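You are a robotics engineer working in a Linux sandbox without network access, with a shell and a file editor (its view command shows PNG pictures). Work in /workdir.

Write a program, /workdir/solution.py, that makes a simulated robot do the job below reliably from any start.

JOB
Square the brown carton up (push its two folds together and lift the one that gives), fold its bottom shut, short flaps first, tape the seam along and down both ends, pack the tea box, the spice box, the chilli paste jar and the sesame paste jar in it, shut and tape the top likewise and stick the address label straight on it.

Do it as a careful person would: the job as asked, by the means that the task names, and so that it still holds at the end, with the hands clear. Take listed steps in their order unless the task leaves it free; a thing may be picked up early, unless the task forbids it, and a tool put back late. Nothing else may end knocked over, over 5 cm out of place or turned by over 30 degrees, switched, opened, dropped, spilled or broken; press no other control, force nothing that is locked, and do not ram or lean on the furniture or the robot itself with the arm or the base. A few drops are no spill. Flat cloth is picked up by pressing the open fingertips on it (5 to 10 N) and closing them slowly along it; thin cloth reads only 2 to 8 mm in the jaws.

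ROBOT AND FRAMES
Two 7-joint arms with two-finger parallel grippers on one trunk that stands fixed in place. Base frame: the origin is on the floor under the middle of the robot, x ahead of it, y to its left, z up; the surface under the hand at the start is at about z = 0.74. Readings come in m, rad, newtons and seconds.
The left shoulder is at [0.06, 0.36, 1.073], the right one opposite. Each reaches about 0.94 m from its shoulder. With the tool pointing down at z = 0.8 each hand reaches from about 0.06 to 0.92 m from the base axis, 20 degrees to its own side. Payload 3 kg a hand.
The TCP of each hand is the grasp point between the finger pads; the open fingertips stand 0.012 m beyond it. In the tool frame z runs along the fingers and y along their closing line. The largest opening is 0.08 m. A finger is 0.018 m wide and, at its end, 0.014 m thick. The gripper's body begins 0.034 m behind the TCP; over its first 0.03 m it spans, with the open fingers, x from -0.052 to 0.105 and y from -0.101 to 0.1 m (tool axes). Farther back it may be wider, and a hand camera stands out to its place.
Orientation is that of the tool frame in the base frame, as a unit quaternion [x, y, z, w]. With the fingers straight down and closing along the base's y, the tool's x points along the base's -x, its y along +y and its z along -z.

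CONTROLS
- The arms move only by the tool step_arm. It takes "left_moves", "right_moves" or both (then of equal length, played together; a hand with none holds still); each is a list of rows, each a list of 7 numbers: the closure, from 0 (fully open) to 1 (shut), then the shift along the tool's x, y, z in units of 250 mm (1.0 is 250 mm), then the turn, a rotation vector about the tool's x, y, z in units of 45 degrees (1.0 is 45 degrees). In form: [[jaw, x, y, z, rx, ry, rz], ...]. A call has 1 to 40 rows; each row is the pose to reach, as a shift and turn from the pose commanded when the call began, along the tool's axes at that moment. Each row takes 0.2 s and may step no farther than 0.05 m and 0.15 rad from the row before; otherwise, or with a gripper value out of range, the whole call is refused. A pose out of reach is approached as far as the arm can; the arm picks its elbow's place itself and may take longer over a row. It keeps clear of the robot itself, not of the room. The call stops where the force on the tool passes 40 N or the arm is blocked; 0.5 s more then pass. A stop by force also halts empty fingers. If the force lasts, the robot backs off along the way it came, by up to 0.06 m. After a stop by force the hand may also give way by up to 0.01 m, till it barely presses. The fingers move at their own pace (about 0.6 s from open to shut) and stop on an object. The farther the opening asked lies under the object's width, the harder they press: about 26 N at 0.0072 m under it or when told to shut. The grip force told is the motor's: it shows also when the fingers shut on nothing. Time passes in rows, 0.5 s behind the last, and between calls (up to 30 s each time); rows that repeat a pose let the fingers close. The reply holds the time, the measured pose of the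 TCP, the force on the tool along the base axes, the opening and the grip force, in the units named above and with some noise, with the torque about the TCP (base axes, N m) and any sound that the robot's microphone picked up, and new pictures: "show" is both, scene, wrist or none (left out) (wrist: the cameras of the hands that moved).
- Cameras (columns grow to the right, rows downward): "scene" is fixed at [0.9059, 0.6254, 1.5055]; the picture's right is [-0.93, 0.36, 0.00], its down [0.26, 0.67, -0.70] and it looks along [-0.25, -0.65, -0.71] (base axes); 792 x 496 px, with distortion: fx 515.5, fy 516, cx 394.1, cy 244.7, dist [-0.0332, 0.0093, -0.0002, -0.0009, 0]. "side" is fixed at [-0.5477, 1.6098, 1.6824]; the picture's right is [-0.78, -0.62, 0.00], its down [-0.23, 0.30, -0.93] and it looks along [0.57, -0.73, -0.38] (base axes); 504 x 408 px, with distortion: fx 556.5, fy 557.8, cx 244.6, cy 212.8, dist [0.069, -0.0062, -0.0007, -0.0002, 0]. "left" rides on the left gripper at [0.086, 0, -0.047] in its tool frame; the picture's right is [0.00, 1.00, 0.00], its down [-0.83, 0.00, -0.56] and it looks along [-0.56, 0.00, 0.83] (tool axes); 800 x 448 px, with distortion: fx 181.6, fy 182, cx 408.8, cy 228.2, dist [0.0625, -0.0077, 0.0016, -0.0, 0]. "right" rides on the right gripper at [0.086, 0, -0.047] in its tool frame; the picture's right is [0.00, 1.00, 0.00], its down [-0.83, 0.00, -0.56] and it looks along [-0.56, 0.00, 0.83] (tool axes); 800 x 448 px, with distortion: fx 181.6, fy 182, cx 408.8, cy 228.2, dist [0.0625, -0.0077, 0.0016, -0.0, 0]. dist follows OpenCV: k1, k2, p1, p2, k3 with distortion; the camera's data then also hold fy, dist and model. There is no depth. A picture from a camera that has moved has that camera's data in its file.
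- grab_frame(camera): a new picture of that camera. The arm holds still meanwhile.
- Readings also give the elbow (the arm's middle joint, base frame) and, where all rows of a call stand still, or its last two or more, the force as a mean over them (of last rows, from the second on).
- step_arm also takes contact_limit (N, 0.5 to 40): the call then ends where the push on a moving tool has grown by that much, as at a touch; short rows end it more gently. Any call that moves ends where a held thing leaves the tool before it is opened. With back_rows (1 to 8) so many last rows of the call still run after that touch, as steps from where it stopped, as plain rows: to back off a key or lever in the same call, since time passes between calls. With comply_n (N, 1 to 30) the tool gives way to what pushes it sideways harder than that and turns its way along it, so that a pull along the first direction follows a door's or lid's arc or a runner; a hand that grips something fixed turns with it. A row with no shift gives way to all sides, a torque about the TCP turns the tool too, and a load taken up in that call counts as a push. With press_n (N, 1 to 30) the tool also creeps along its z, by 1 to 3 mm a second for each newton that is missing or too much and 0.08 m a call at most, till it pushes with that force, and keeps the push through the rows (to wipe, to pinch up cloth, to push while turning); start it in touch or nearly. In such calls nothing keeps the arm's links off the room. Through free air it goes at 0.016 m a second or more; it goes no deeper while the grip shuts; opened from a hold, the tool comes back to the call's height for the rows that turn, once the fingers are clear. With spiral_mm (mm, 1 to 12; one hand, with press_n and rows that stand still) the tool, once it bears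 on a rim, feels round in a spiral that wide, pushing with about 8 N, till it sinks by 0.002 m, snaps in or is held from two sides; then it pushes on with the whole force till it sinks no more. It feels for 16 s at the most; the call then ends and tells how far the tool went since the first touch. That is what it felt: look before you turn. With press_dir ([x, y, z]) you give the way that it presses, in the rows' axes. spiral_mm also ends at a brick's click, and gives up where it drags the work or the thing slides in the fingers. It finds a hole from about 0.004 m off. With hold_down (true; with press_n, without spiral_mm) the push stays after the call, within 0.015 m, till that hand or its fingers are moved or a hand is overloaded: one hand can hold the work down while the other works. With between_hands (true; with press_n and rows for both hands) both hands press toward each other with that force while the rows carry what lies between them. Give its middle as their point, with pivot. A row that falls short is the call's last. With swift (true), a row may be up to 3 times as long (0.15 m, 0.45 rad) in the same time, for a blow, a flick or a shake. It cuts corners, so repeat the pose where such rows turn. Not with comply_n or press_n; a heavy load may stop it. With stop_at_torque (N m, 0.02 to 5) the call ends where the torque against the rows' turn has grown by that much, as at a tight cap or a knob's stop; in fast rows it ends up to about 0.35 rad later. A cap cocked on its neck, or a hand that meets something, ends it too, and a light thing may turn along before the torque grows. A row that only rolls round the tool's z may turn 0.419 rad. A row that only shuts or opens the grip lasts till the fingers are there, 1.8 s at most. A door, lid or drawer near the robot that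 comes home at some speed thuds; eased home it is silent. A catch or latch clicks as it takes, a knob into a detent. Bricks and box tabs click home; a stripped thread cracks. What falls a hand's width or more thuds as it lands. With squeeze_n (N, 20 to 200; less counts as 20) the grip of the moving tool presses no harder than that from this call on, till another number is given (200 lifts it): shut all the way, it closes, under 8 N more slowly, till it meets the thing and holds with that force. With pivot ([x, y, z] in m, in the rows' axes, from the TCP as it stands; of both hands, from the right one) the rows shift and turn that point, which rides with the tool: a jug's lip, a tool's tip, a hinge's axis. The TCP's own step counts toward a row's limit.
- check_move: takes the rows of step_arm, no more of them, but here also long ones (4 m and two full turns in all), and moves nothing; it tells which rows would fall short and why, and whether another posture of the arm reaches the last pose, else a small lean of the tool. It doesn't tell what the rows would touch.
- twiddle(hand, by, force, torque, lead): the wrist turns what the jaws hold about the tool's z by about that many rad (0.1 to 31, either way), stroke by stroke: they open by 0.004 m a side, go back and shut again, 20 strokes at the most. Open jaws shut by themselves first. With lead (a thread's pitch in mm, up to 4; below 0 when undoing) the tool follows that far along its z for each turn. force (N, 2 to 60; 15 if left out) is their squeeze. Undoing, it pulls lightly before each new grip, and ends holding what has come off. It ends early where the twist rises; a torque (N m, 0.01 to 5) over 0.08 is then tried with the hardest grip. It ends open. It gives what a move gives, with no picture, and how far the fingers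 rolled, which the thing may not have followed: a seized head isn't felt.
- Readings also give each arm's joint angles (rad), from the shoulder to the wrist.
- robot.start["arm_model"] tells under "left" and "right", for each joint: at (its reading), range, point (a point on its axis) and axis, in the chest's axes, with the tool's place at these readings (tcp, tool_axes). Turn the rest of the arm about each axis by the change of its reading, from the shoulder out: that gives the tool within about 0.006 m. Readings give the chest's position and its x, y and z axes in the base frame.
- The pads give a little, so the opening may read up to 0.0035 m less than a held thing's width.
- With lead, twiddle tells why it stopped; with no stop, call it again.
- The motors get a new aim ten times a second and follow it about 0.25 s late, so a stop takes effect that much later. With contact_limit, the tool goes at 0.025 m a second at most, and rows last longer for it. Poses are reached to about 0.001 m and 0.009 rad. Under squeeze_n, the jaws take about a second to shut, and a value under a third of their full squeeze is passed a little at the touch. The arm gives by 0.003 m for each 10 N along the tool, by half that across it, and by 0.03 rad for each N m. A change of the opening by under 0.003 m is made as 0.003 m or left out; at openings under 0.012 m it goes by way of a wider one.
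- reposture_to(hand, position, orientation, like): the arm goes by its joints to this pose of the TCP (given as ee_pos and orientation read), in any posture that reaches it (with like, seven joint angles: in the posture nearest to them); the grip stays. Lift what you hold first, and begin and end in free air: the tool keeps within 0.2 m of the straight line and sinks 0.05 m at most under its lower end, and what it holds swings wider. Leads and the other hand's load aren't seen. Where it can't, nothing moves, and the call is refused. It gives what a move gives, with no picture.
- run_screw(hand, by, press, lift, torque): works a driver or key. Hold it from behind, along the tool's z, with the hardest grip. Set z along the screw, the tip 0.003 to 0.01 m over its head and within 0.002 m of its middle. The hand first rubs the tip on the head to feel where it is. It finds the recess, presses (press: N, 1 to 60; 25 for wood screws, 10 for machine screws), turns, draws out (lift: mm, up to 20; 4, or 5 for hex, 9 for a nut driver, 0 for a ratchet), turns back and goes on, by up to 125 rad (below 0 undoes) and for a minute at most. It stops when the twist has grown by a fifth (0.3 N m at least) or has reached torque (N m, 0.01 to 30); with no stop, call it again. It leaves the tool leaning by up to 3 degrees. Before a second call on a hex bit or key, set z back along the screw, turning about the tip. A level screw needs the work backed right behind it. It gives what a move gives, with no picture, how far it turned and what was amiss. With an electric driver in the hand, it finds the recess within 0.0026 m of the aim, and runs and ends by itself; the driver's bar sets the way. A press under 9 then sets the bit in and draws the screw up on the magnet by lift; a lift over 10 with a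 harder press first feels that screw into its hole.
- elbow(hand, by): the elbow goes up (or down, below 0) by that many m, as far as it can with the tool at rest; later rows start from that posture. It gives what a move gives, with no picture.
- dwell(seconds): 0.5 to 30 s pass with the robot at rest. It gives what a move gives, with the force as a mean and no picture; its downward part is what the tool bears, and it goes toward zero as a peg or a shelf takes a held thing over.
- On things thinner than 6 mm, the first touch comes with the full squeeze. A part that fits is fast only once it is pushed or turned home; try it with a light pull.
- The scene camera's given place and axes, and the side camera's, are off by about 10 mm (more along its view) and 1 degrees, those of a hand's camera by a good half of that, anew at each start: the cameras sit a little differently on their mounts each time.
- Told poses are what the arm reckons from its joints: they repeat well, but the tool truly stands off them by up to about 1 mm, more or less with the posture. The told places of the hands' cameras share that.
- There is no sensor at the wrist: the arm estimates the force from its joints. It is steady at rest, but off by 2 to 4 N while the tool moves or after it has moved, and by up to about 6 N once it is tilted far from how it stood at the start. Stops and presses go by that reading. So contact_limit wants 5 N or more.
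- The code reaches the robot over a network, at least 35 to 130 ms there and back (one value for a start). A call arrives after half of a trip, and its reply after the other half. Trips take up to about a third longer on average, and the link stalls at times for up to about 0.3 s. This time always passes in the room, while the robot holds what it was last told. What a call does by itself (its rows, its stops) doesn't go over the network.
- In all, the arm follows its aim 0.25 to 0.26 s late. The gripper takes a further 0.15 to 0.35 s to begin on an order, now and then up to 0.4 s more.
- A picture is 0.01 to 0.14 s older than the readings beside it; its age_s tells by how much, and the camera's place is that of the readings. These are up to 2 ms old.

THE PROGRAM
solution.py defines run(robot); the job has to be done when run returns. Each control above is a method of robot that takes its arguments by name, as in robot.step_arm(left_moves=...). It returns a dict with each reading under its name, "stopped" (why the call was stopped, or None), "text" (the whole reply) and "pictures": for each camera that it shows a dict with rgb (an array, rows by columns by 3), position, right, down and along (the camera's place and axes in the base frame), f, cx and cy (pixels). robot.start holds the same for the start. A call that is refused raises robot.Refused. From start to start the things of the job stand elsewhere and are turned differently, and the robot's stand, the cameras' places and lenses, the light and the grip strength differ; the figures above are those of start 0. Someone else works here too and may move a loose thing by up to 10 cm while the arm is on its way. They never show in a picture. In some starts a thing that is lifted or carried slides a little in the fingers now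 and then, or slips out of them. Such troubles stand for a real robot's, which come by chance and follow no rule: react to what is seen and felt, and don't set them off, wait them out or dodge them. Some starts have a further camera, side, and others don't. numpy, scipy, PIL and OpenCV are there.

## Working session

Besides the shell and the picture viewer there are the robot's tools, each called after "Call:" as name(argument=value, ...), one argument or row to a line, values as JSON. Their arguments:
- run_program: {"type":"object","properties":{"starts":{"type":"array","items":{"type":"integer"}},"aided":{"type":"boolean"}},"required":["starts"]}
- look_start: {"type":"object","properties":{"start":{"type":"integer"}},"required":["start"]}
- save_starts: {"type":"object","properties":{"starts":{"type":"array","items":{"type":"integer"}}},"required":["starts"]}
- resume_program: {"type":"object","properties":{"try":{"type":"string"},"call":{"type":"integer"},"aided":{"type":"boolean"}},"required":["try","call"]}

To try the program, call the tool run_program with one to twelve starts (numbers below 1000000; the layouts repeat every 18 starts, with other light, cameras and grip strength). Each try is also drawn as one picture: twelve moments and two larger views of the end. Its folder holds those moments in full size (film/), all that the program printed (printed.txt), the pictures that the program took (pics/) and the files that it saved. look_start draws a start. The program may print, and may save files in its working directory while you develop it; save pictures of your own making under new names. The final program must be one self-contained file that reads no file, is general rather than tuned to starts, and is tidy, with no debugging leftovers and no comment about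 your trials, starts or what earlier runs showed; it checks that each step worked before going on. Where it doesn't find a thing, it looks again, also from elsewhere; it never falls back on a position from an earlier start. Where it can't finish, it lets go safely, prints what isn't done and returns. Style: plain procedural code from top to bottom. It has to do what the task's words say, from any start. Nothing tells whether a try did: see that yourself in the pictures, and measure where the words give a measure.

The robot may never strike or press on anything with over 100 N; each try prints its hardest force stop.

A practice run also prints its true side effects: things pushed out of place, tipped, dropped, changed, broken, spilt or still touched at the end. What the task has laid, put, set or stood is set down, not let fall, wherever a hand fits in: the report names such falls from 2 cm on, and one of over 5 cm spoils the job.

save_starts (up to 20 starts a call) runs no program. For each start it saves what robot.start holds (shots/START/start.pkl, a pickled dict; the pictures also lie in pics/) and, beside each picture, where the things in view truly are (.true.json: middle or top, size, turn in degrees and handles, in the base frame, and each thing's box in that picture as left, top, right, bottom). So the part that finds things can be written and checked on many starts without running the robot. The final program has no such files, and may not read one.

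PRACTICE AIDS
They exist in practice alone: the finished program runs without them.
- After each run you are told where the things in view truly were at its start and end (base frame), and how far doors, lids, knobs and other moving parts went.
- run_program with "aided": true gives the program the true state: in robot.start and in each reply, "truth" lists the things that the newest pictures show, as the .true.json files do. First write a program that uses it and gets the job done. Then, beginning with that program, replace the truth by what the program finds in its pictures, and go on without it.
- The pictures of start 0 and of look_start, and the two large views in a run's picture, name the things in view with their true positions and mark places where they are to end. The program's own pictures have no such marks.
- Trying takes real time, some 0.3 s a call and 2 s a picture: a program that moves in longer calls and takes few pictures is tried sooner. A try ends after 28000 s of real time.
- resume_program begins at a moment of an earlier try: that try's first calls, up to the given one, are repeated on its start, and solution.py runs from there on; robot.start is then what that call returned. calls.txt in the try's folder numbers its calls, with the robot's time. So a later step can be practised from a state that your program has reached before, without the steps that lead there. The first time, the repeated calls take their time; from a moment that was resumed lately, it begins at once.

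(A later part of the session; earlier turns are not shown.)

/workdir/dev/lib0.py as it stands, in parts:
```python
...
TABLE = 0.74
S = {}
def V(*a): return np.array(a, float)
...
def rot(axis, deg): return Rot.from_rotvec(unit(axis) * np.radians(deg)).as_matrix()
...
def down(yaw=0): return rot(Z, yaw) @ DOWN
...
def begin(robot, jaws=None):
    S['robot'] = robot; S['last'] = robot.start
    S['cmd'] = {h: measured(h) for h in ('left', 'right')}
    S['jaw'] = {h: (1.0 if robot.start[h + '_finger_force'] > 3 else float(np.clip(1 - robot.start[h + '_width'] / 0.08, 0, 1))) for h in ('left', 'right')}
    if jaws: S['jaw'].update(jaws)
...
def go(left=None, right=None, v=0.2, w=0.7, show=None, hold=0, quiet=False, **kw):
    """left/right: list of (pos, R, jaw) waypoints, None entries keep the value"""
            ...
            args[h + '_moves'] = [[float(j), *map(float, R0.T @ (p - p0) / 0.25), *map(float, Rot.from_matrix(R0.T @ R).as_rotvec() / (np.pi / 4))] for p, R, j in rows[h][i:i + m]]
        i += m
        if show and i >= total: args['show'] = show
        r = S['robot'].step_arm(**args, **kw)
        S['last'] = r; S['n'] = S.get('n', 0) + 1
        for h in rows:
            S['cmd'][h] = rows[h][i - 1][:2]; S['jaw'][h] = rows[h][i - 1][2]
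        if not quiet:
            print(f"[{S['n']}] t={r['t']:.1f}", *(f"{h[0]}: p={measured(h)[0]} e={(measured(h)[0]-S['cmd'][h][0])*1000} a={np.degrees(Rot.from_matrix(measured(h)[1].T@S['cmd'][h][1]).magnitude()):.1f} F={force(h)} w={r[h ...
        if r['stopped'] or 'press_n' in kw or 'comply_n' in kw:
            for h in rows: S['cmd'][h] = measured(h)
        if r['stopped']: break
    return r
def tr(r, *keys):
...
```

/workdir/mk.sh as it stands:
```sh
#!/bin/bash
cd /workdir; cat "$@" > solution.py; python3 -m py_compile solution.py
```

View /workdir/pics/a.jpg

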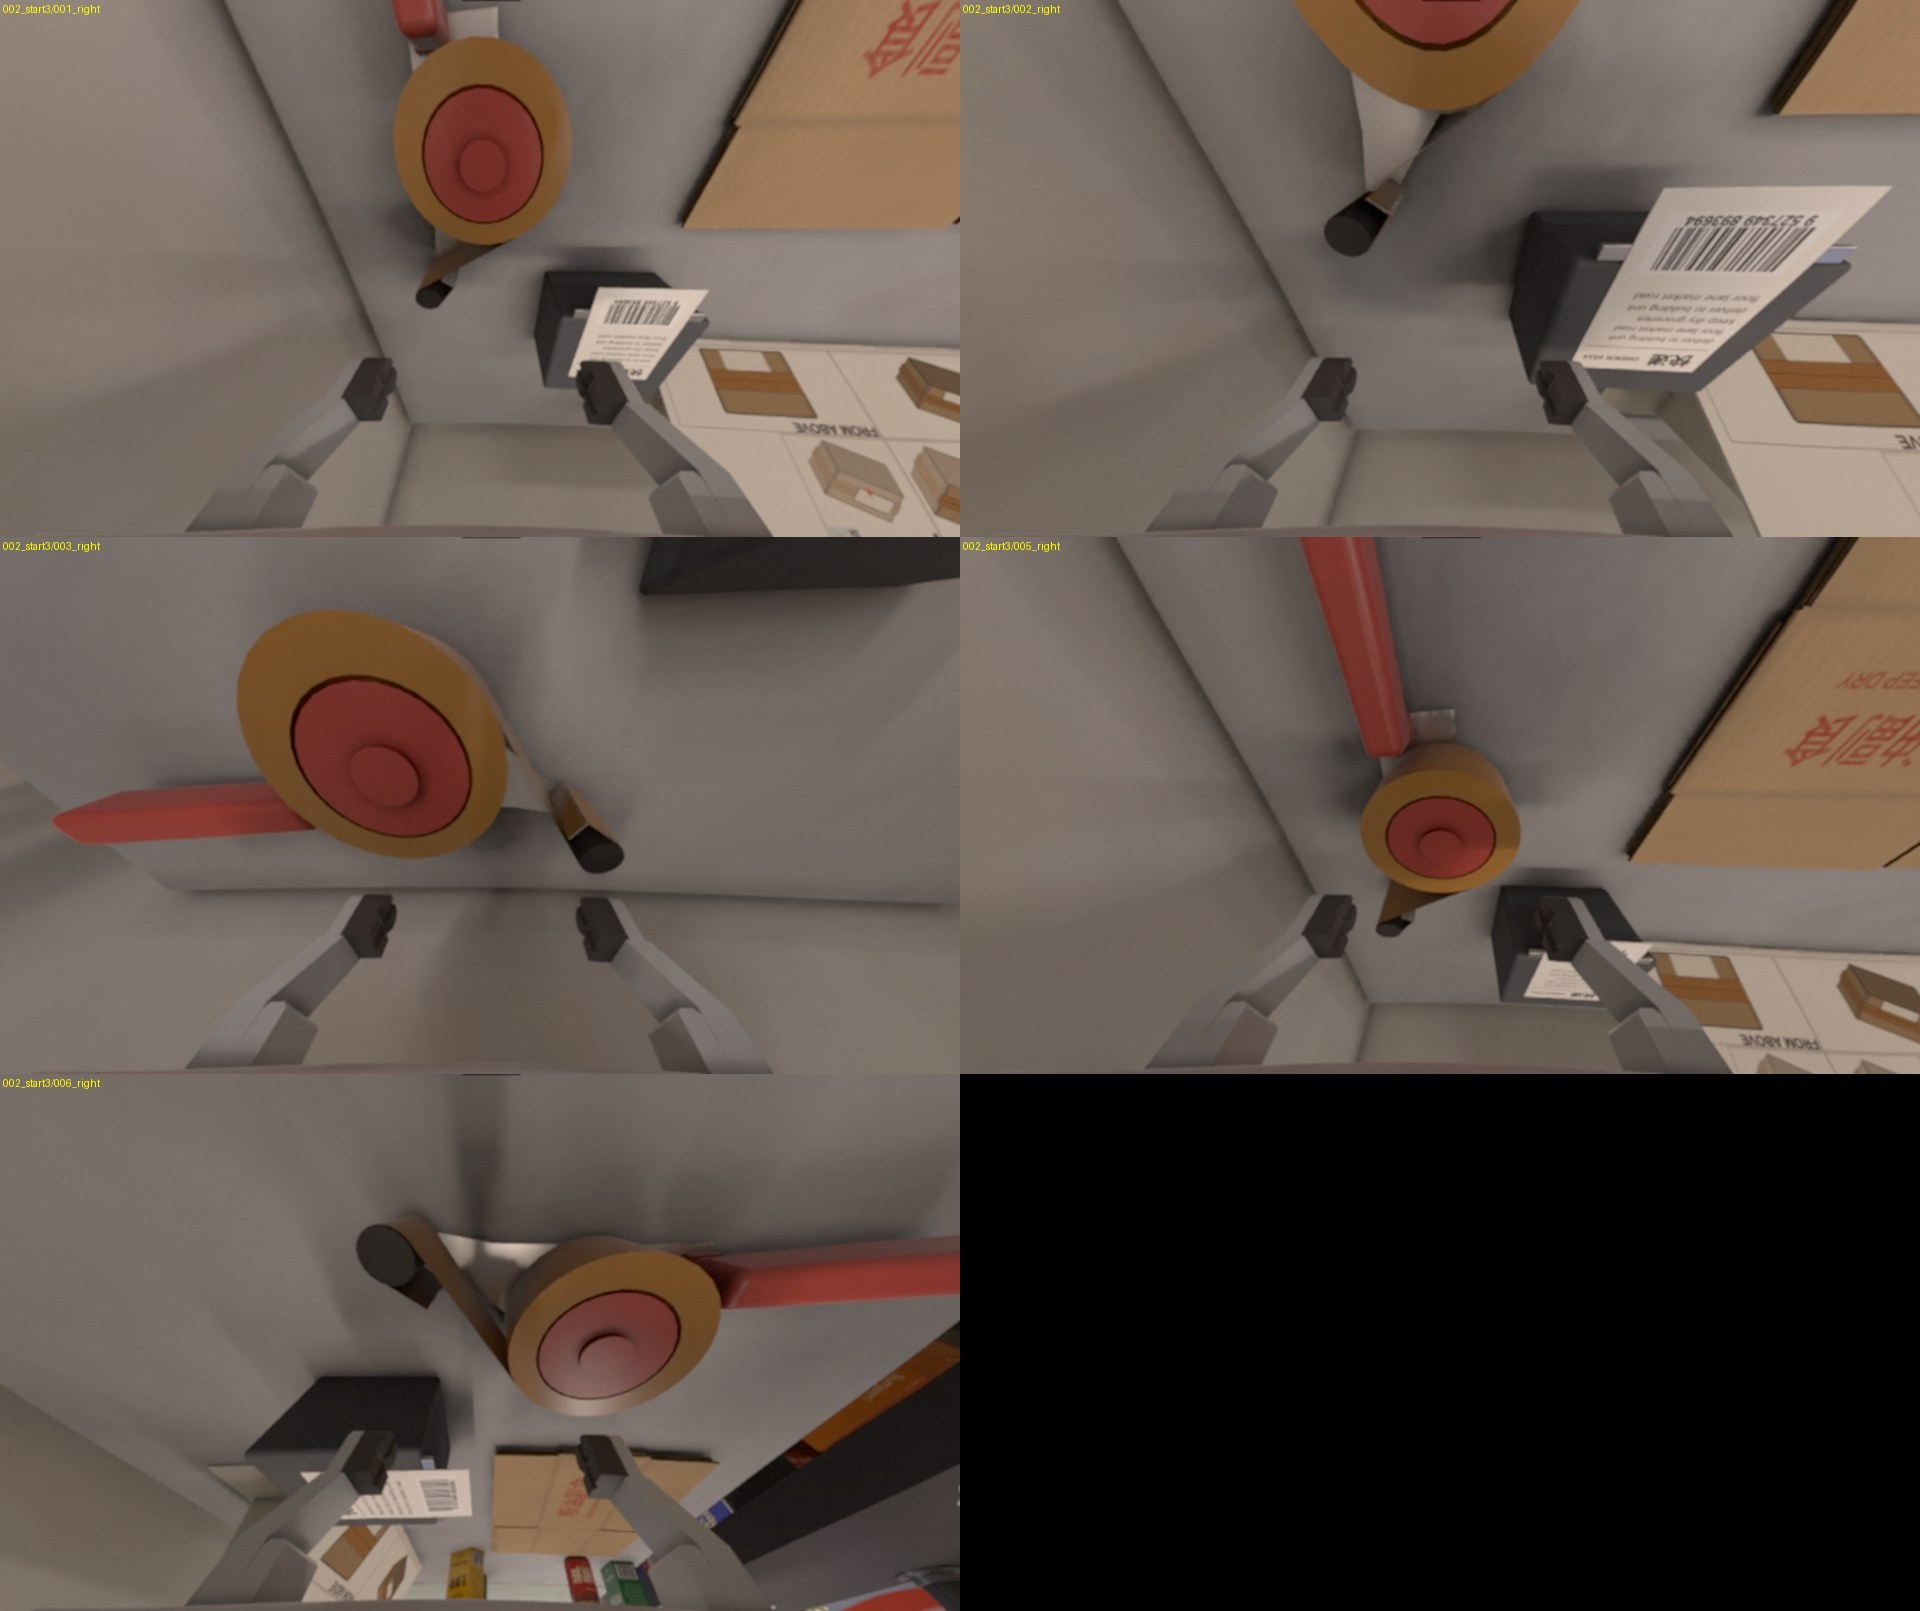

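```bash
cd /workdir && cat > cam.py <<'E'
import json, numpy as np, cv2
from PIL import Image
def load(path):
    path=path.replace('.png','')
    c=json.load(open(path+'.json'))
    for k in ('position','right','down','along','dist'): c[k]=np.array(c[k],float)
    c['rgb']=np.array(Image.open(path+'.png').convert('RGB'))
    return c
def project(c,P):
    d=np.asarray(P,float)-c['position']
    z=d@c['along']; z=np.where(z>1e-3,z,np.nan)
    x=d@c['right']/z; y=d@c['down']/z
    k1,k2,p1,p2,k3=c['dist']; r2=x*x+y*y
    r2=np.where(r2<6.5,r2,np.nan)
    g=1+k1*r2+k2*r2**2+k3*r2**3
    return np.stack([c['f']*(x*g+2*p1*x*y+p2*(r2+2*x*x))+c['cx'],c['fy']*(y*g+p1*(r2+2*y*y)+2*p2*x*y)+c['cy']],-1)
def ray(c,uv):
    K=np.array([[c['f'],0,c['cx']],[0,c['fy'],c['cy']],[0,0,1]])
    n=cv2.undistortPointsIter(np.asarray(uv,float).reshape(-1,1,2),K,c['dist'],None,None,(3,50,1e-9)).reshape(-1,2)
    d=n[:,:1]*c['right']+n[:,1:]*c['down']+c['along']
    return (d/np.linalg.norm(d,axis=1,keepdims=True)).reshape(np.shape(uv)[:-1]+(3,))
def onz(c,uv,z):
    d=ray(c,uv); return c['position']+d*((z-c['position'][2])/d[...,2:])
def tri(cs,uvs):
    A=np.zeros((3,3));b=np.zeros(3)
    for c,uv in zip(cs,uvs):
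        d=ray(c,uv);M=np.eye(3)-np.outer(d,d);A+=M;b+=M@c['position']
    return np.linalg.solve(A,b)
def ortho(c,o,ex,ey,xr,yr,res,grid=0.01,gam=0.7):
    xs=np.arange(xr[0],xr[1],res);ys=np.arange(yr[1],yr[0],-res)
    P=np.asarray(o)+xs[None,:,None]*np.asarray(ex)+ys[:,None,None]*np.asarray(ey)
    uv=np.nan_to_num(project(c,P),nan=-9).astype('float32')
    im=cv2.remap(c['rgb'],uv[...,0],uv[...,1],cv2.INTER_CUBIC)
    im=(255*(im/255.)**gam).astype('uint8')
    if grid:
        ov=im.copy()
        for g in np.arange(np.ceil(xr[0]/grid),xr[1]/grid):
            u=int(round((g*grid-xr[0])/res)); cv2.line(ov,(u,0),(u,len(ys)),(0,255,255) if g%5 else (255,255,0),1)
        for g in np.arange(np.ceil(yr[0]/grid),yr[1]/grid):
            u=int(round((yr[1]-g*grid)/res)); cv2.line(ov,(0,u),(len(xs),u),(0,255,255) if g%5 else (255,255,0),1)
        im=cv2.addWeighted(im,0.72,ov,0.28,0)
        for g in np.arange(np.ceil(xr[0]/grid),xr[1]/grid):
            if g%5==0: cv2.putText(im,'%d'%round(g*grid*1000),(int((g*grid-xr[0])/res)+2,12),0,0.4,(255,255,0),1)
        for g in np.arange(np.ceil(yr[0]/grid),yr[1]/grid):
            if g%5==0: cv2.putText(im,'%d'%round(g*grid*1000),(2,int((yr[1]-g*grid)/res)-2),0,0.4,(255,255,0),1)
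    return im
def save(name,ims,cols):
    h=max(i.shape[0] for i in ims);w=max(i.shape[1] for i in ims)
    W=np.zeros((h*((len(ims)+cols-1)//cols),w*cols,3),'uint8')
    for k,i in enumerate(ims): W[h*(k//cols):h*(k//cols)+i.shape[0],w*(k%cols):w*(k%cols)+i.shape[1]]=i
    Image.fromarray(W).save('/workdir/pics/'+name,quality=90)
E
python3 -c "
from cam import *
a=np.radians(5);ex=np.array([np.cos(a),np.sin(a),0]);ey=np.array([-np.sin(a),np.cos(a),0])
L=lambda n:load('runs/002_start3/pics/%03d_right'%n)
ims=[ortho(L(n),[0.579,-0.548,z],ex,ey,(-0.17,0.17),(-0.08,0.08),0.0005) for n,z in ((1,0.794),(3,0.794),(6,0.794),(5,0.785),(6,0.742),(5,0.742))]
ims+=[ortho(L(n),[0.579,-0.548,z],ex,ey,(0.068,0.17),(-0.066,-0.018),0.00015) for n,z in ((2,0.794),(3,0.794))]
save('a.jpg',ims,2)
"
```

```text
(no output)
```

View /workdir/pics/a.jpg

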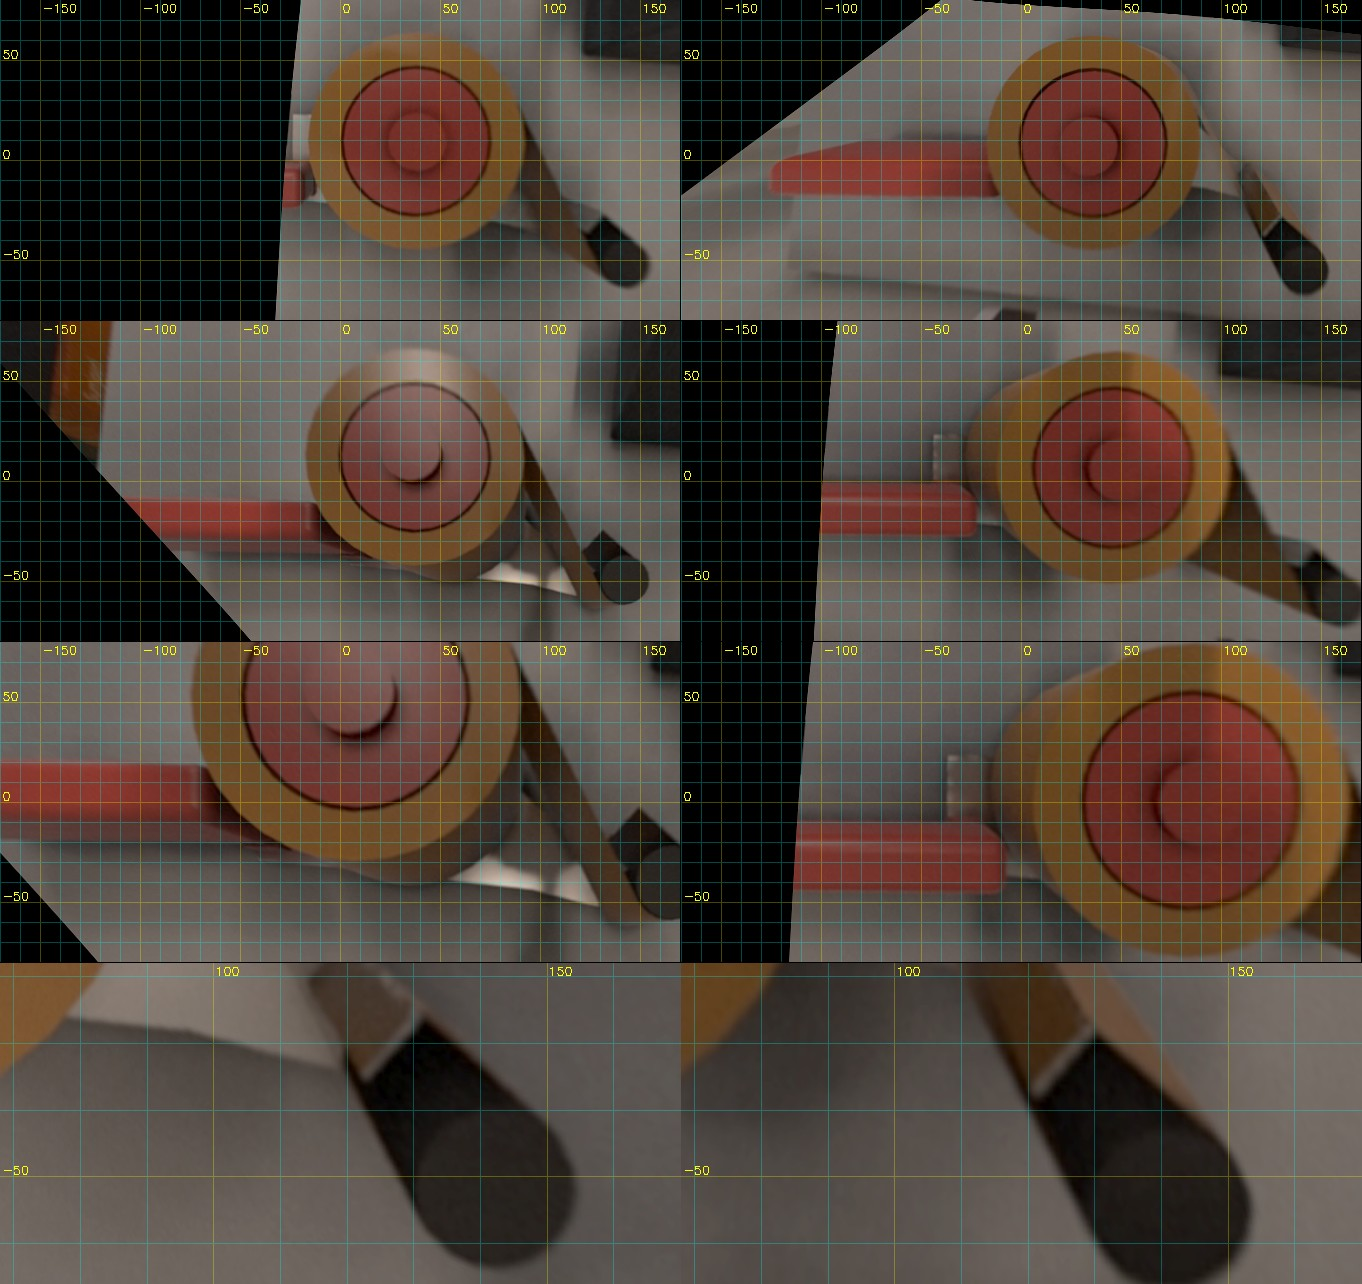

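View /workdir/runs/002_start3/pics/009_right.png

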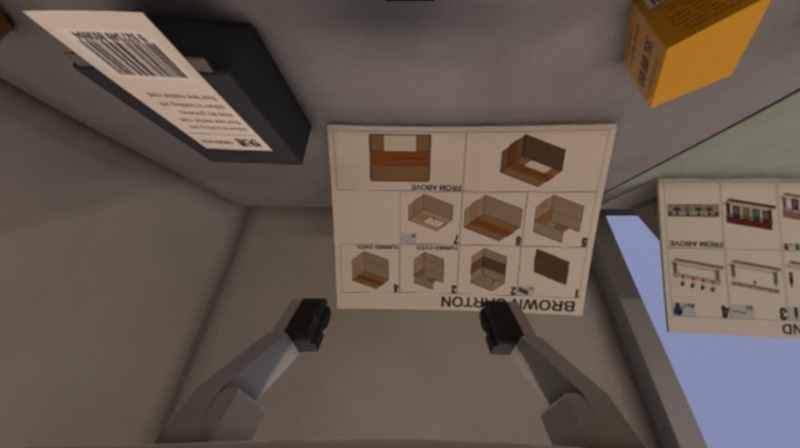

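```bash
cd /workdir && cat > dev/e2.py <<'E'
def run(robot):
    begin(robot)
    P = V(0.58, 0.50, 0.9)
    go(left=(P + V(0,0,0.1), down(0), 1))
    for ax, a, z0 in [(Y,0,.765),(Y,-20,.77),(Y,-35,.79),(Y,-55,.83),(Y,40,.775),(Y,55,.785),(Y,70,.795),(X,20,.77),(X,35,.79),(X,55,.82)]:
        R = rot(ax, a) @ down(0)
        if ax is Y and a > 0: R = rot(Z, 90) @ R
        go(left=[(V(*P[:2], 0.87), None, 1), (None, R, 1), (V(*P[:2], z0), R, 1)], quiet=True, w=1, v=.25)
        print(ax, a, end=' ')
        r = go(left=(V(*P[:2], 0.74), R, 1), v=0.01, contact_limit=6)
E
./mk.sh dev/lib0.py dev/e2.py
```

```text
(no output)
```

Call:
run_program(
  starts=[3],
)

```text
start 3: the program ran to its end; ended at 75 s after 22 calls; force stops 0; side effects: none; picture: runs/003_start3/film.png
truly, at the start (base frame, m): brown carton middle [0.545, -0.105, 0.742], turned -90.0 degrees; tea box middle [0.393, 0.08, 0.777], turned 87.0 degrees; brown carton inside top [0.5, -0.105, 0.818], turned -90.0 degrees; spice box middle [0.721, 0.023, 0.775], turned -137.0 degrees; chilli paste jar middle [0.488, 0.046, 0.777], turned -17.0 degrees; sesame paste jar middle [0.704, 0.187, 0.773], turned 86.0 degrees; address label middle [0.75, -0.41, 0.815], turned -90.0 degrees; brown carton back bottom flap middle [0.456, -0.255, 0.751], turned to 0.0 degrees (shut 90.0, open 0.0); brown carton back wall middle [0.545, -0.255, 0.751], turned to 178.0 degrees (shut 90.0, open 0.0); brown carton back top flap middle [0.634, -0.255, 0.751], turned to 0.0 degrees (shut 90.0, open 0.0); red tape gun middle [0.579, -0.548, 0.769], turned 5.0 degrees; brown carton front bottom flap middle [0.456, -0.105, 0.742], turned to 0.0 degrees (shut 90.0, open 0.0); brown carton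 left bottom flap middle [0.46, -0.075, 0.748], turned to 0.0 degrees (shut 90.0, open 0.0); brown carton left wall middle [0.545, -0.075, 0.748], turned to 2.0 degrees (shut 90.0, open 0.0); label feeder middle [0.776, -0.41, 0.777], turned -90.0 degrees; brown carton front top flap middle [0.634, -0.105, 0.742], turned to 0.0 degrees (shut 90.0, open 0.0)
truly, at the end (base frame, m): brown carton middle [0.545, -0.105, 0.742], turned -90.0 degrees; tea box middle [0.393, 0.08, 0.777], turned 87.0 degrees; brown carton inside top [0.5, -0.105, 0.818], turned -90.0 degrees; spice box middle [0.721, 0.023, 0.775], turned -137.0 degrees; chilli paste jar middle [0.488, 0.046, 0.777], turned -17.0 degrees; sesame paste jar middle [0.704, 0.187, 0.773], turned 86.0 degrees; address label middle [0.75, -0.41, 0.815], turned -90.0 degrees; brown carton back bottom flap middle [0.456, -0.255, 0.751], turned to 0.0 degrees (shut 90.0, open 0.0); brown carton back wall middle [0.545, -0.255, 0.751], turned to 178.0 degrees (shut 90.0, open 0.0); brown carton back top flap middle [0.634, -0.255, 0.751], turned to 0.0 degrees (shut 90.0, open 0.0); red tape gun middle [0.579, -0.548, 0.769], turned 5.0 degrees; brown carton front bottom flap middle [0.456, -0.105, 0.742], turned to 0.0 degrees (shut 90.0, open 0.0); brown carton left bottom flap middle [0.46, -0.075, 0.748], turned to 0.0 degrees (shut 90.0, open 0.0); brown carton left wall middle [0.545, -0.075, 0.748], turned to 2.0 degrees (shut 90.0, open 0.0); label feeder middle [0.776, -0.41, 0.777], turned -90.0 degrees; brown carton front top flap middle [0.634, -0.105, 0.742], turned to 0.0 degrees (shut 90.0, open 0.0)
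truly, parts that move: brown carton back bottom flap turns from 90 (shut) to 0 (open) degrees: 0 at the start, 0 to 0 on the way, 0 at the end; brown carton back wall turns from 90 (shut) to 0 (open) degrees: 178 at the start, 178 to 178 on the way, 178 at the end; brown carton back top flap turns from 90 (shut) to 0 (open) degrees: 0 at the start, 0 to 0 on the way, 0 at the end; brown carton front bottom flap turns from 90 (shut) to 0 (open) degrees: 0 at the start, 0 to 0 on the way, 0 at the end; brown carton left bottom flap turns from 90 (shut) to 0 (open) degrees: 0 at the start, 0 to 0 on the way, 0 at the end; brown carton left wall turns from 90 (shut) to 0 (open) degrees: 2 at the start, 2 to 2 on the way, 2 at the end; brown carton front top flap turns from 90 (shut) to 0 (open) degrees: 0 at the start, 0 to 0 on the way, 0 at the end
[1] t=3.2 l: p=[0.5802 0.4996 0.9996] e=[ 0.2 -0.4 -0.4] a=0.1 F=[-0.6 -1.4  0.3] w=0.0  
[0. 1. 0.] 0 [3] t=8.5 l: p=[0.5807 0.5001 0.7524] e=[ 0.7  0.1 12.4] a=0.1 F=[0.2 0.8 1.1] w=0.0 stopped in row 9 (left hand): the force on the tool changed by as much as was asked; the commanded pose now lies on the row's line, as far along as the tool got 
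[0. 1. 0.] -20 [5] t=13.5 l: p=[0.5798 0.4998 0.7545] e=[-0.2 -0.2 14.5] a=0.2 F=[-0.3 -1.   2.9] w=0.0 stopped in row 10 (left hand): the force on the tool changed by as much as was asked; the commanded pose now lies on the row's line, as far along as the tool got 
[0. 1. 0.] -35 [7] t=20.2 l: p=[0.5799 0.4999 0.7551] e=[-0.1 -0.1 15.1] a=0.1 F=[-1.2 -1.7  1.8] w=0.0 stopped in row 19 (left hand): the force on the tool changed by as much as was asked; the commanded pose now lies on the row's line, as far along as the tool got 
[0. 1. 0.] -55 [9] t=23.0 l: p=[0.5796 0.5002 0.8675] e=[ -0.4   0.2 117.5] a=10.8 F=[-0.4 -1.   0.6] w=0.0  
[10] t=24.2 l: p=[0.5794 0.5006 0.8648] e=[ -0.6   0.6 124.8] a=11.0 F=[ 0.2 -1.2 -0.1] w=0.0  
[0. 1. 0.] 40 [12] t=32.9 l: p=[0.5785 0.5008 0.8654] e=[ -1.5   0.8 125.4] a=11.0 F=[ 0.5 -0.8  0.2] w=0.0  
[0. 1. 0.] 55 [14] t=40.1 l: p=[0.5788 0.5007 0.8653] e=[ -1.2   0.7 125.3] a=11.2 F=[ 0.1 -1.1  0.7] w=0.0  
[0. 1. 0.] 70 [16] t=48.3 l: p=[0.5793 0.5004 0.8648] e=[ -0.7   0.4 124.8] a=11.2 F=[-1.  -1.   0.7] w=0.0  
[1. 0. 0.] 20 [18] t=56.6 l: p=[0.5788 0.5007 0.865 ] e=[ -1.2   0.7 125. ] a=11.0 F=[ 1.   0.4 -0.6] w=0.0  
[1. 0. 0.] 35 [20] t=64.2 l: p=[0.5786 0.5006 0.8652] e=[ -1.4   0.6 125.2] a=11.0 F=[0.9 0.9 0.1] w=0.0  
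[1. 0. 0.] 55 [22] t=75.0 l: p=[0.5788 0.5007 0.8649] e=[ -1.2   0.7 124.9] a=11.1 F=[ 1.   0.  -0.3] w=0.0
```

```bash
cd /workdir; cat runs/003*/printed.txt | cut -c1-260
```

```text
[1] t=3.2 l: p=[0.5802 0.4996 0.9996] e=[ 0.2 -0.4 -0.4] a=0.1 F=[-0.6 -1.4  0.3] w=0.0  
[0. 1. 0.] 0 [3] t=8.5 l: p=[0.5807 0.5001 0.7524] e=[ 0.7  0.1 12.4] a=0.1 F=[0.2 0.8 1.1] w=0.0 stopped in row 9 (left hand): the force on the tool changed by as much as was asked; the commanded pose now lies on the row's line, as far along as the tool got 
[0. 1. 0.] -20 [5] t=13.5 l: p=[0.5798 0.4998 0.7545] e=[-0.2 -0.2 14.5] a=0.2 F=[-0.3 -1.   2.9] w=0.0 stopped in row 10 (left hand): the force on the tool changed by as much as was asked; the commanded pose now lies on the row's line, as far along as the too
[0. 1. 0.] -35 [7] t=20.2 l: p=[0.5799 0.4999 0.7551] e=[-0.1 -0.1 15.1] a=0.1 F=[-1.2 -1.7  1.8] w=0.0 stopped in row 19 (left hand): the force on the tool changed by as much as was asked; the commanded pose now lies on the row's line, as far along as the too
[0. 1. 0.] -55 [9] t=23.0 l: p=[0.5796 0.5002 0.8675] e=[ -0.4   0.2 117.5] a=10.8 F=[-0.4 -1.   0.6] w=0.0  
[10] t=24.2 l: p=[0.5794 0.5006 0.8648] e=[ -0.6   0.6 124.8] a=11.0 F=[ 0.2 -1.2 -0.1] w=0.0  
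[0. 1. 0.] 40 [12] t=32.9 l: p=[0.5785 0.5008 0.8654] e=[ -1.5   0.8 125.4] a=11.0 F=[ 0.5 -0.8  0.2] w=0.0  
[0. 1. 0.] 55 [14] t=40.1 l: p=[0.5788 0.5007 0.8653] e=[ -1.2   0.7 125.3] a=11.2 F=[ 0.1 -1.1  0.7] w=0.0  
[0. 1. 0.] 70 [16] t=48.3 l: p=[0.5793 0.5004 0.8648] e=[ -0.7   0.4 124.8] a=11.2 F=[-1.  -1.   0.7] w=0.0  
[1. 0. 0.] 20 [18] t=56.6 l: p=[0.5788 0.5007 0.865 ] e=[ -1.2   0.7 125. ] a=11.0 F=[ 1.   0.4 -0.6] w=0.0  
[1. 0. 0.] 35 [20] t=64.2 l: p=[0.5786 0.5006 0.8652] e=[ -1.4   0.6 125.2] a=11.0 F=[0.9 0.9 0.1] w=0.0  
[1. 0. 0.] 55 [22] t=75.0 l: p=[0.5788 0.5007 0.8649] e=[ -1.2   0.7 124.9] a=11.1 F=[ 1.   0.  -0.3] w=0.0  
```

```bash
cd /workdir && python3 - <<'E'
s=open('dev/lib0.py').read()
s=s.replace("""        if r['stopped'] or 'press_n' in kw""","""        extra = [l for l in r['text'].split('\\n') if not l.startswith(('t:', 'left_', 'right_', 'chest', 'left joints', 'right joints')) and l != r['stopped']]
        if extra: print('      !!', extra)
        if r['stopped'] or 'press_n' in kw""")
s=s.replace("r['stopped'] or '', r.get","(r['stopped'] or '')[:70], r.get")
open('dev/lib0.py','w').write(s)
E
cat > dev/e2.py <<'E'
def run(robot):
    begin(robot)
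    P = V(0.62, 0.50, 0.9)
    go(left=(P + V(0,0,0.1), down(0), 1))
    print(robot.check_move(left_moves=[[1,0,0,0.7,0,-1.6,0]]))
    for ax, a, z0 in [(Y,-45,.785),(Y,-55,.80),(Y,40,.765),(Y,55,.775),(Y,70,.795),(X,20,.76),(X,35,.785),(X,55,.815)]:
        R = rot(ax, a) @ down(0)
        if ax is Y: R = rot(Z, 90 if a > 0 else -90) @ R
        else: R = rot(X, -a) @ down(0)
        go(left=[(V(*P[:2], 0.87), None, 1), (None, R, 1), (V(*P[:2], z0), R, 1)], w=1, v=.25)
        print(ax, a, end=' ')
        r = go(left=(V(*P[:2], 0.74), R, 1), v=0.01, contact_limit=6, show='scene')
    print(r['text'])
    go(left=[(V(*P[:2], 0.87), None, 1), (V(0.55,0.5,0.87), down(0), 1), (None, rot(Y,-70)@down(0), 1)], w=1, v=.25)
    print(S['last']['text'][:500], S['last'].keys())
    print('.'*1500)
E
./mk.sh dev/lib0.py dev/e2.py
```

```text
(no output)
```

Call:
run_program(
  starts=[13],
)

```text
start 13: the program ran to its end; ended at 57 s after 20 calls; force stops 0; side effects: none; picture: runs/004_start13/film.png
truly, at the start (base frame, m): brown carton middle [0.632, -0.179, 0.742], turned -65.0 degrees; tea box middle [0.553, 0.056, 0.777], turned -144.0 degrees; brown carton inside top [0.592, -0.198, 0.818], turned -65.0 degrees; spice box middle [0.506, 0.19, 0.775], turned 150.0 degrees; chilli paste jar middle [0.727, 0.051, 0.777], turned -22.0 degrees; sesame paste jar middle [0.824, -0.021, 0.773], turned 128.0 degrees; address label middle [0.888, -0.432, 0.815], turned -86.0 degrees; brown carton back bottom flap middle [0.615, -0.352, 0.751], turned to 0.0 degrees (shut 90.0, open 0.0); brown carton back wall middle [0.695, -0.315, 0.751], turned to 178.0 degrees (shut 90.0, open 0.0); brown carton front bottom flap middle [0.552, -0.216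, 0.742], turned to 0.0 degrees (shut 90.0, open 0.0); brown carton left bottom flap middle [0.542, -0.187, 0.748], turned to 0.0 degrees (shut 90.0, open 0.0); brown carton back top flap middle [0.776, -0.277, 0.751], turned to 0.0 degrees (shut 90.0, open 0.0); brown carton left wall middle [0.619, -0.152, 0.748], turned to 2.0 degrees (shut 90.0, open 0.0); brown carton left top flap middle [0.696, -0.116, 0.748], turned to 0.0 degrees (shut 90.0, open 0.0); brown carton front top flap middle [0.713, -0.141, 0.742], turned to 0.0 degrees (shut 90.0, open 0.0); red tape gun middle [0.731, -0.587, 0.769], turned 5.0 degrees
truly, at the end (base frame, m): brown carton middle [0.632, -0.179, 0.742], turned -65.0 degrees; tea box middle [0.553, 0.056, 0.777], turned -144.0 degrees; brown carton inside top [0.592, -0.198, 0.818], turned -65.0 degrees; spice box middle [0.506, 0.19, 0.775], turned 150.0 degrees; chilli paste jar middle [0.727, 0.051, 0.777], turned -22.0 degrees; sesame paste jar middle [0.824, -0.021, 0.773], turned 128.0 degrees; address label middle [0.888, -0.432, 0.815], turned -86.0 degrees; brown carton back bottom flap middle [0.615, -0.352, 0.751], turned to 0.0 degrees (shut 90.0, open 0.0); brown carton back wall middle [0.695, -0.315, 0.751], turned to 178.0 degrees (shut 90.0, open 0.0); brown carton front bottom flap middle [0.552, -0.216, 0.742], turned to 0.0 degrees (shut 90.0, open 0.0); brown carton left bottom flap middle [0.542, -0.187, 0.748], turned to 0.0 degrees (shut 90.0, open 0.0); brown carton back top flap middle [0.776, -0.277, 0.751], turned to 0.0 degrees (shut 90.0, open 0.0); brown carton left wall middle [0.619, -0.152, 0.748], turned to 2.0 degrees (shut 90.0, open 0.0); brown carton front top flap middle [0.713, -0.141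, 0.742], turned to 0.0 degrees (shut 90.0, open 0.0); brown carton left top flap middle [0.696, -0.116, 0.748], turned to 0.0 degrees (shut 90.0, open 0.0); red tape gun middle [0.731, -0.587, 0.769], turned 5.0 degrees
truly, parts that move: brown carton back bottom flap turns from 90 (shut) to 0 (open) degrees: 0 at the start, 0 to 0 on the way, 0 at the end; brown carton back wall turns from 90 (shut) to 0 (open) degrees: 178 at the start, 178 to 178 on the way, 178 at the end; brown carton front bottom flap turns from 90 (shut) to 0 (open) degrees: 0 at the start, 0 to 0 on the way, 0 at the end; brown carton left bottom flap turns from 90 (shut) to 0 (open) degrees: 0 at the start, 0 to 0 on the way, 0 at the end; brown carton back top flap turns from 90 (shut) to 0 (open) degrees: 0 at the start, 0 to 0 on the way, 0 at the end; brown carton left wall turns from 90 (shut) to 0 (open) degrees: 2 at the start, 2 to 2 on the way, 2 at the end; brown carton left top flap turns from 90 (shut) to 0 (open) degrees: 0 at the start, 0 to 0 on the way, 0 at the end; brown carton front top flap turns from 90 (shut) to 0 (open) degrees: 0 at the start, 0 to 0 on the way, 0 at the end
 m and 0.017 rad)']
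t: 57.2
left_ee_pos: [0.7663, 0.577, 1.089]
left_orientation: [0.827, -0.24, 0.283, 0.423]
left_wrist_force: [1.4, 0.2, 1.2]
left_torque: [0.11, 0.16, 0.0]
left_width: 0.0
left_finger_force: 23.2
left_joint angles: [-1.089, 1.724, 2.07, 1.047, -0.925, 1.604, -3.644]
left_elbow: [0.2721, 0.609, 1.064]
left hand out of reach, approached as far as the arm can: row 2 (row 2: joint 2, 7 at its end (1 is at the shoulder); short by 0.007 m and 0.017 rad)
right_ee_pos: [0.6022, -0.3512, 1.0183]
right_or dict_keys(['stopped', 'text', 't', 'left_ee_pos', 'left_orientation', 'left_wrist_force', 'left_torque', 'left_width', 'left_finger_force', 'left_joint angles', 'left_elbow', 'left hand out of reach, approached as far as the arm can', 'right_ee_pos', 'right_orientation', 'right_wrist_force', 'right_torque', 'right_width', 'right_finger_force', 'right_joint angles', 'right_elbow', "left joints allow a turn about the tool's z of", 'chest position', 'chest axes', 'pictures'])
.............................................................................................................................................................................................................................................................................................................................................................................................................................................................................................................................................................................................................................................................................................................................................................................................................................................................................................................................................................................................................................................................................................................................................................................................................................................................................................................................................................................................................................................................................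...............................................................................
```

```bash
cd /workdir; cat runs/004*/printed.txt | grep -v '^\.\.\.\|^left_\|^right_' | cut -c1-600
```

```text
[1] t=3.4 l: p=[0.6208 0.4986 1.0009] e=[ 0.8 -1.4  0.9] a=0.3 F=[ 0.3 -1.5 -1.9] w=0.0  
{'stopped': None, 'text': 'every row is in reach', 'every row is in reach': '', 'pictures': {}}
[2] t=8.2 l: p=[0.6203 0.4998 0.7857] e=[ 0.3 -0.2  0.7] a=0.1 F=[ 2.1 -1.  -0.2] w=0.0  
[0. 1. 0.] -45 [3] t=10.5 l: p=[0.6206 0.5001 0.7724] e=[ 0.6  0.1 32.4] a=0.2 F=[ 1.7 -0.9  0.4] w=0.0 stopped in row 9 (left hand): the force on the tool changed by as much 
[4] t=12.3 l: p=[0.6198 0.4998 0.7997] e=[-0.2 -0.2 -0.3] a=0.3 F=[ 2.8 -0.3  1.3] w=0.0  
[0. 1. 0.] -55 [5] t=14.2 l: p=[0.6197 0.4995 0.7897] e=[-0.3 -0.5 49.7] a=0.1 F=[ 2.1 -1.   0.5] w=0.0 stopped in row 7 (left hand): the force on the tool changed by as much 
[6] t=18.3 l: p=[0.62   0.5014 0.8704] e=[0.  1.4 0.4] a=0.1 F=[ 1.  -1.8 -0.6] w=0.0  
[7] t=19.3 l: p=[0.619  0.4987 0.8713] e=[ -1.   -1.3 106.3] a=50.7 F=[ 1.3 -0.1  0. ] w=0.0  
      !! ['left hand out of reach, approached as far as the arm can: row 2 (row 2: joint 2, 7 at its end (1 is at the shoulder); short by 0.002 m and 0.175 rad)']
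[0. 1. 0.] 40 [8] t=23.2 l: p=[0.605  0.4939 0.8513] e=[-15.   -6.1 111.3] a=51.0 F=[ 2.5 -0.4 -0.3] w=0.0  
[9] t=25.1 l: p=[0.6659 0.513  0.9372] e=[ 45.9  13.  162.2] a=51.3 F=[ 0.7 -2.6 -0.4] w=0.0  
      !! ['left hand out of reach, approached as far as the arm can: row 6 (row 6: joint 2, 7 at its end (1 is at the shoulder); short by 0.024 m and 0.017 rad)']
[0. 1. 0.] 55 [10] t=29.4 l: p=[0.6445 0.5055 0.9104] e=[ 24.5   5.5 170.4] a=51.8 F=[ 0.8 -0.1  1. ] w=0.0  
[11] t=31.4 l: p=[0.7125 0.5268 1.0041] e=[ 92.5  26.8 209.1] a=51.9 F=[ 2.4 -0.2  0.4] w=0.0  
      !! ['left hand out of reach, approached as far as the arm can: row 6 (row 6: joint 2, 7 at its end (1 is at the shoulder); short by 0.026 m and 0.017 rad)']
[0. 1. 0.] 70 [12] t=36.5 l: p=[0.6911 0.5185 0.9784] e=[ 71.1  18.5 238.4] a=52.8 F=[2.6 0.6 0.6] w=0.0  
      !! ['left hand out of reach, approached as far as the arm can: row 19 (row 19: joint 2, 7 at its end (1 is at the shoulder); short by 0.004 m and 0.017 rad)']
[13] t=38.1 l: p=[0.7671 0.5405 1.0825] e=[147.1  40.5 322.5] a=144.9 F=[ 2.2 -1.2 -0.1] w=0.0  
      !! ['left hand out of reach, approached as far as the arm can: row 5 (row 5: joint 2, 7 at its end (1 is at the shoulder); short by 0.003 m and 0.175 rad)']
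[1. 0. 0.] 20 [14] t=40.6 l: p=[0.7665 0.5211 1.0764] e=[146.5  21.1 336.4] a=144.9 F=[ 2.1 -0.1  0.1] w=0.0  
[15] t=41.6 l: p=[0.7648 0.5626 1.089 ] e=[144.8  62.6 304. ] a=142.1 F=[ 2.1 -0.9 -1.2] w=0.0  
      !! ['left hand out of reach, approached as far as the arm can: row 2 (row 2: joint 2, 7 at its end (1 is at the shoulder); short by 0.044 m and 0.017 rad)']
[1. 0. 0.] 35 [16] t=46.8 l: p=[0.7571 0.5184 1.085 ] e=[137.1  18.4 345. ] a=142.1 F=[1.4 0.7 0.7] w=0.0  
[17] t=47.9 l: p=[0.765  0.5707 1.0899] e=[145.   70.7 274.9] a=139.2 F=[ 1.6 -1.2 -0.4] w=0.0  
      !! ['left hand out of reach, approached as far as the arm can: row 2 (row 2: joint 2, 7 at its end (1 is at the shoulder); short by 0.032 m and 0.017 rad)']
[1. 0. 0.] 55 [18] t=56.0 l: p=[0.7368 0.5033 1.103 ] e=[116.8   3.3 363. ] a=139.4 F=[ 3.1  0.6 -0.5] w=0.0  
t: 56.0
left joints allow a turn about the tool's z of: [0.0, -6.283]
chest position: [0.0, 0.0001, 1.0729]
chest axes: [[1.0, 0.0, 0.0], [0.0, 1.0, 0.0], [0.0, 0.0, 1.0]]
[19] t=57.2 l: p=[0.7663 0.577  1.089 ] e=[216.3  77.  219. ] a=174.7 F=[1.4 0.2 1.2] w=0.0  
      !! ['left hand out of reach, approached as far as the arm can: row 2 (row 2: joint 2, 7 at its end (1 is at the shoulder); short by 0.007 m and 0.017 rad)']
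t: 57.2
left hand out of reach, approached as far as the arm can: row 2 (row 2: joint 2, 7 at its end (1 is at the shoulder); short by 0.007 m and 0.017 rad)
```

```bash
cd /workdir && python3 - <<'E'
s=open('dev/lib0.py').read()
s=s.replace("""        if r['stopped'] or 'press_n' in kw""","""        if 'out of reach' in r['text']: r['stopped'] = 'out of reach'
        if r['stopped'] or 'press_n' in kw""")
open('dev/lib0.py','w').write(s)
E
cat > dev/tail.py <<'E'

_run = run
def run(robot):
    import traceback
    try: _run(robot)
    except Exception: print(traceback.format_exc())
    print(' ' * 1700)
E
cat > dev/e2.py <<'E'
def run(robot):
    begin(robot)
    P = V(0.62, 0.55, 0.9)
    go(left=(P + V(0,0,0.1), down(0), 1))
    for ax, a, z0 in [(Y,40,.765),(Y,55,.775),(Y,70,.795),(Y,85,.82),(X,20,.76),(X,35,.785),(X,55,.815)]:
        R = rot(ax, a) @ down(0)
        if ax is Y: R = rot(Z, 90 if a > 0 else -90) @ R
        else: R = rot(X, -a) @ down(0)
        go(left=[(V(*P[:2], 0.87), None, 1), (None, R, 1), (V(*P[:2], z0), R, 1)], w=1, v=.25, quiet=True)
        print(ax, a, end=' ')
        r = go(left=(V(*P[:2], 0.74), R, 1), v=0.01, contact_limit=6)
    go(left=[(V(*P[:2], 0.95), None, 1), (None, down(0), 1)])
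    c = V(0.595, -0.055, TABLE)
    RL = rot(X, -25) @ down(-90); RR = rot(X, 25) @ down(90)
    zl = 0.012*np.cos(.436) + 0.009*np.sin(.436) + 0.0005
    L0 = c + V(0, 0.105 + 0.02, zl); R0 = c + V(0, -0.255 - 0.02, zl)
    go(left=[(L0 + V(0,0,.2), RL, 0), (L0,)], right=[(R0 + V(0,0,.2), RR, 0), (R0,)])
    tr(go(left=(L0 - V(0,.012,0),), right=(R0 + V(0,.012,0),), v=.02, show='scene'), 'wall', 'carton ins')
    for d in (.003,.003,.003):
        tr(go(left=(S['cmd']['left'][0] - V(0,d,0),), right=(S['cmd']['right'][0] + V(0,d,0),), v=.02, show='scene'), 'wall', 'carton ins')
    R1 = S['cmd']['right'][0]
    arc = lambda a: R1 + 0.15 * V(0, 1 - np.cos(np.radians(a)), np.sin(np.radians(a)))
    last = 0
    for a in (10, 30, 60, 90):
        tr(go(left=[(None,)], right=[(arc(b) - V(0,0,b/90*.02),) for b in range(last + 2, a + 1, 2)], v=.1, show='scene', hold=3), 'wall', 'carton ins'); last = a
    tr(go(left=[(None,)], right=(S['cmd']['right'][0] + V(0,-.1,0.05),), v=.05, show='scene'), 'wall', 'carton ins')
    robot.dwell(seconds=10)
    tr(go(left=[(None,)], show='scene'), 'carton')
E
./mk.sh dev/lib0.py dev/e2.py dev/tail.py
```

```text
(no output)
```

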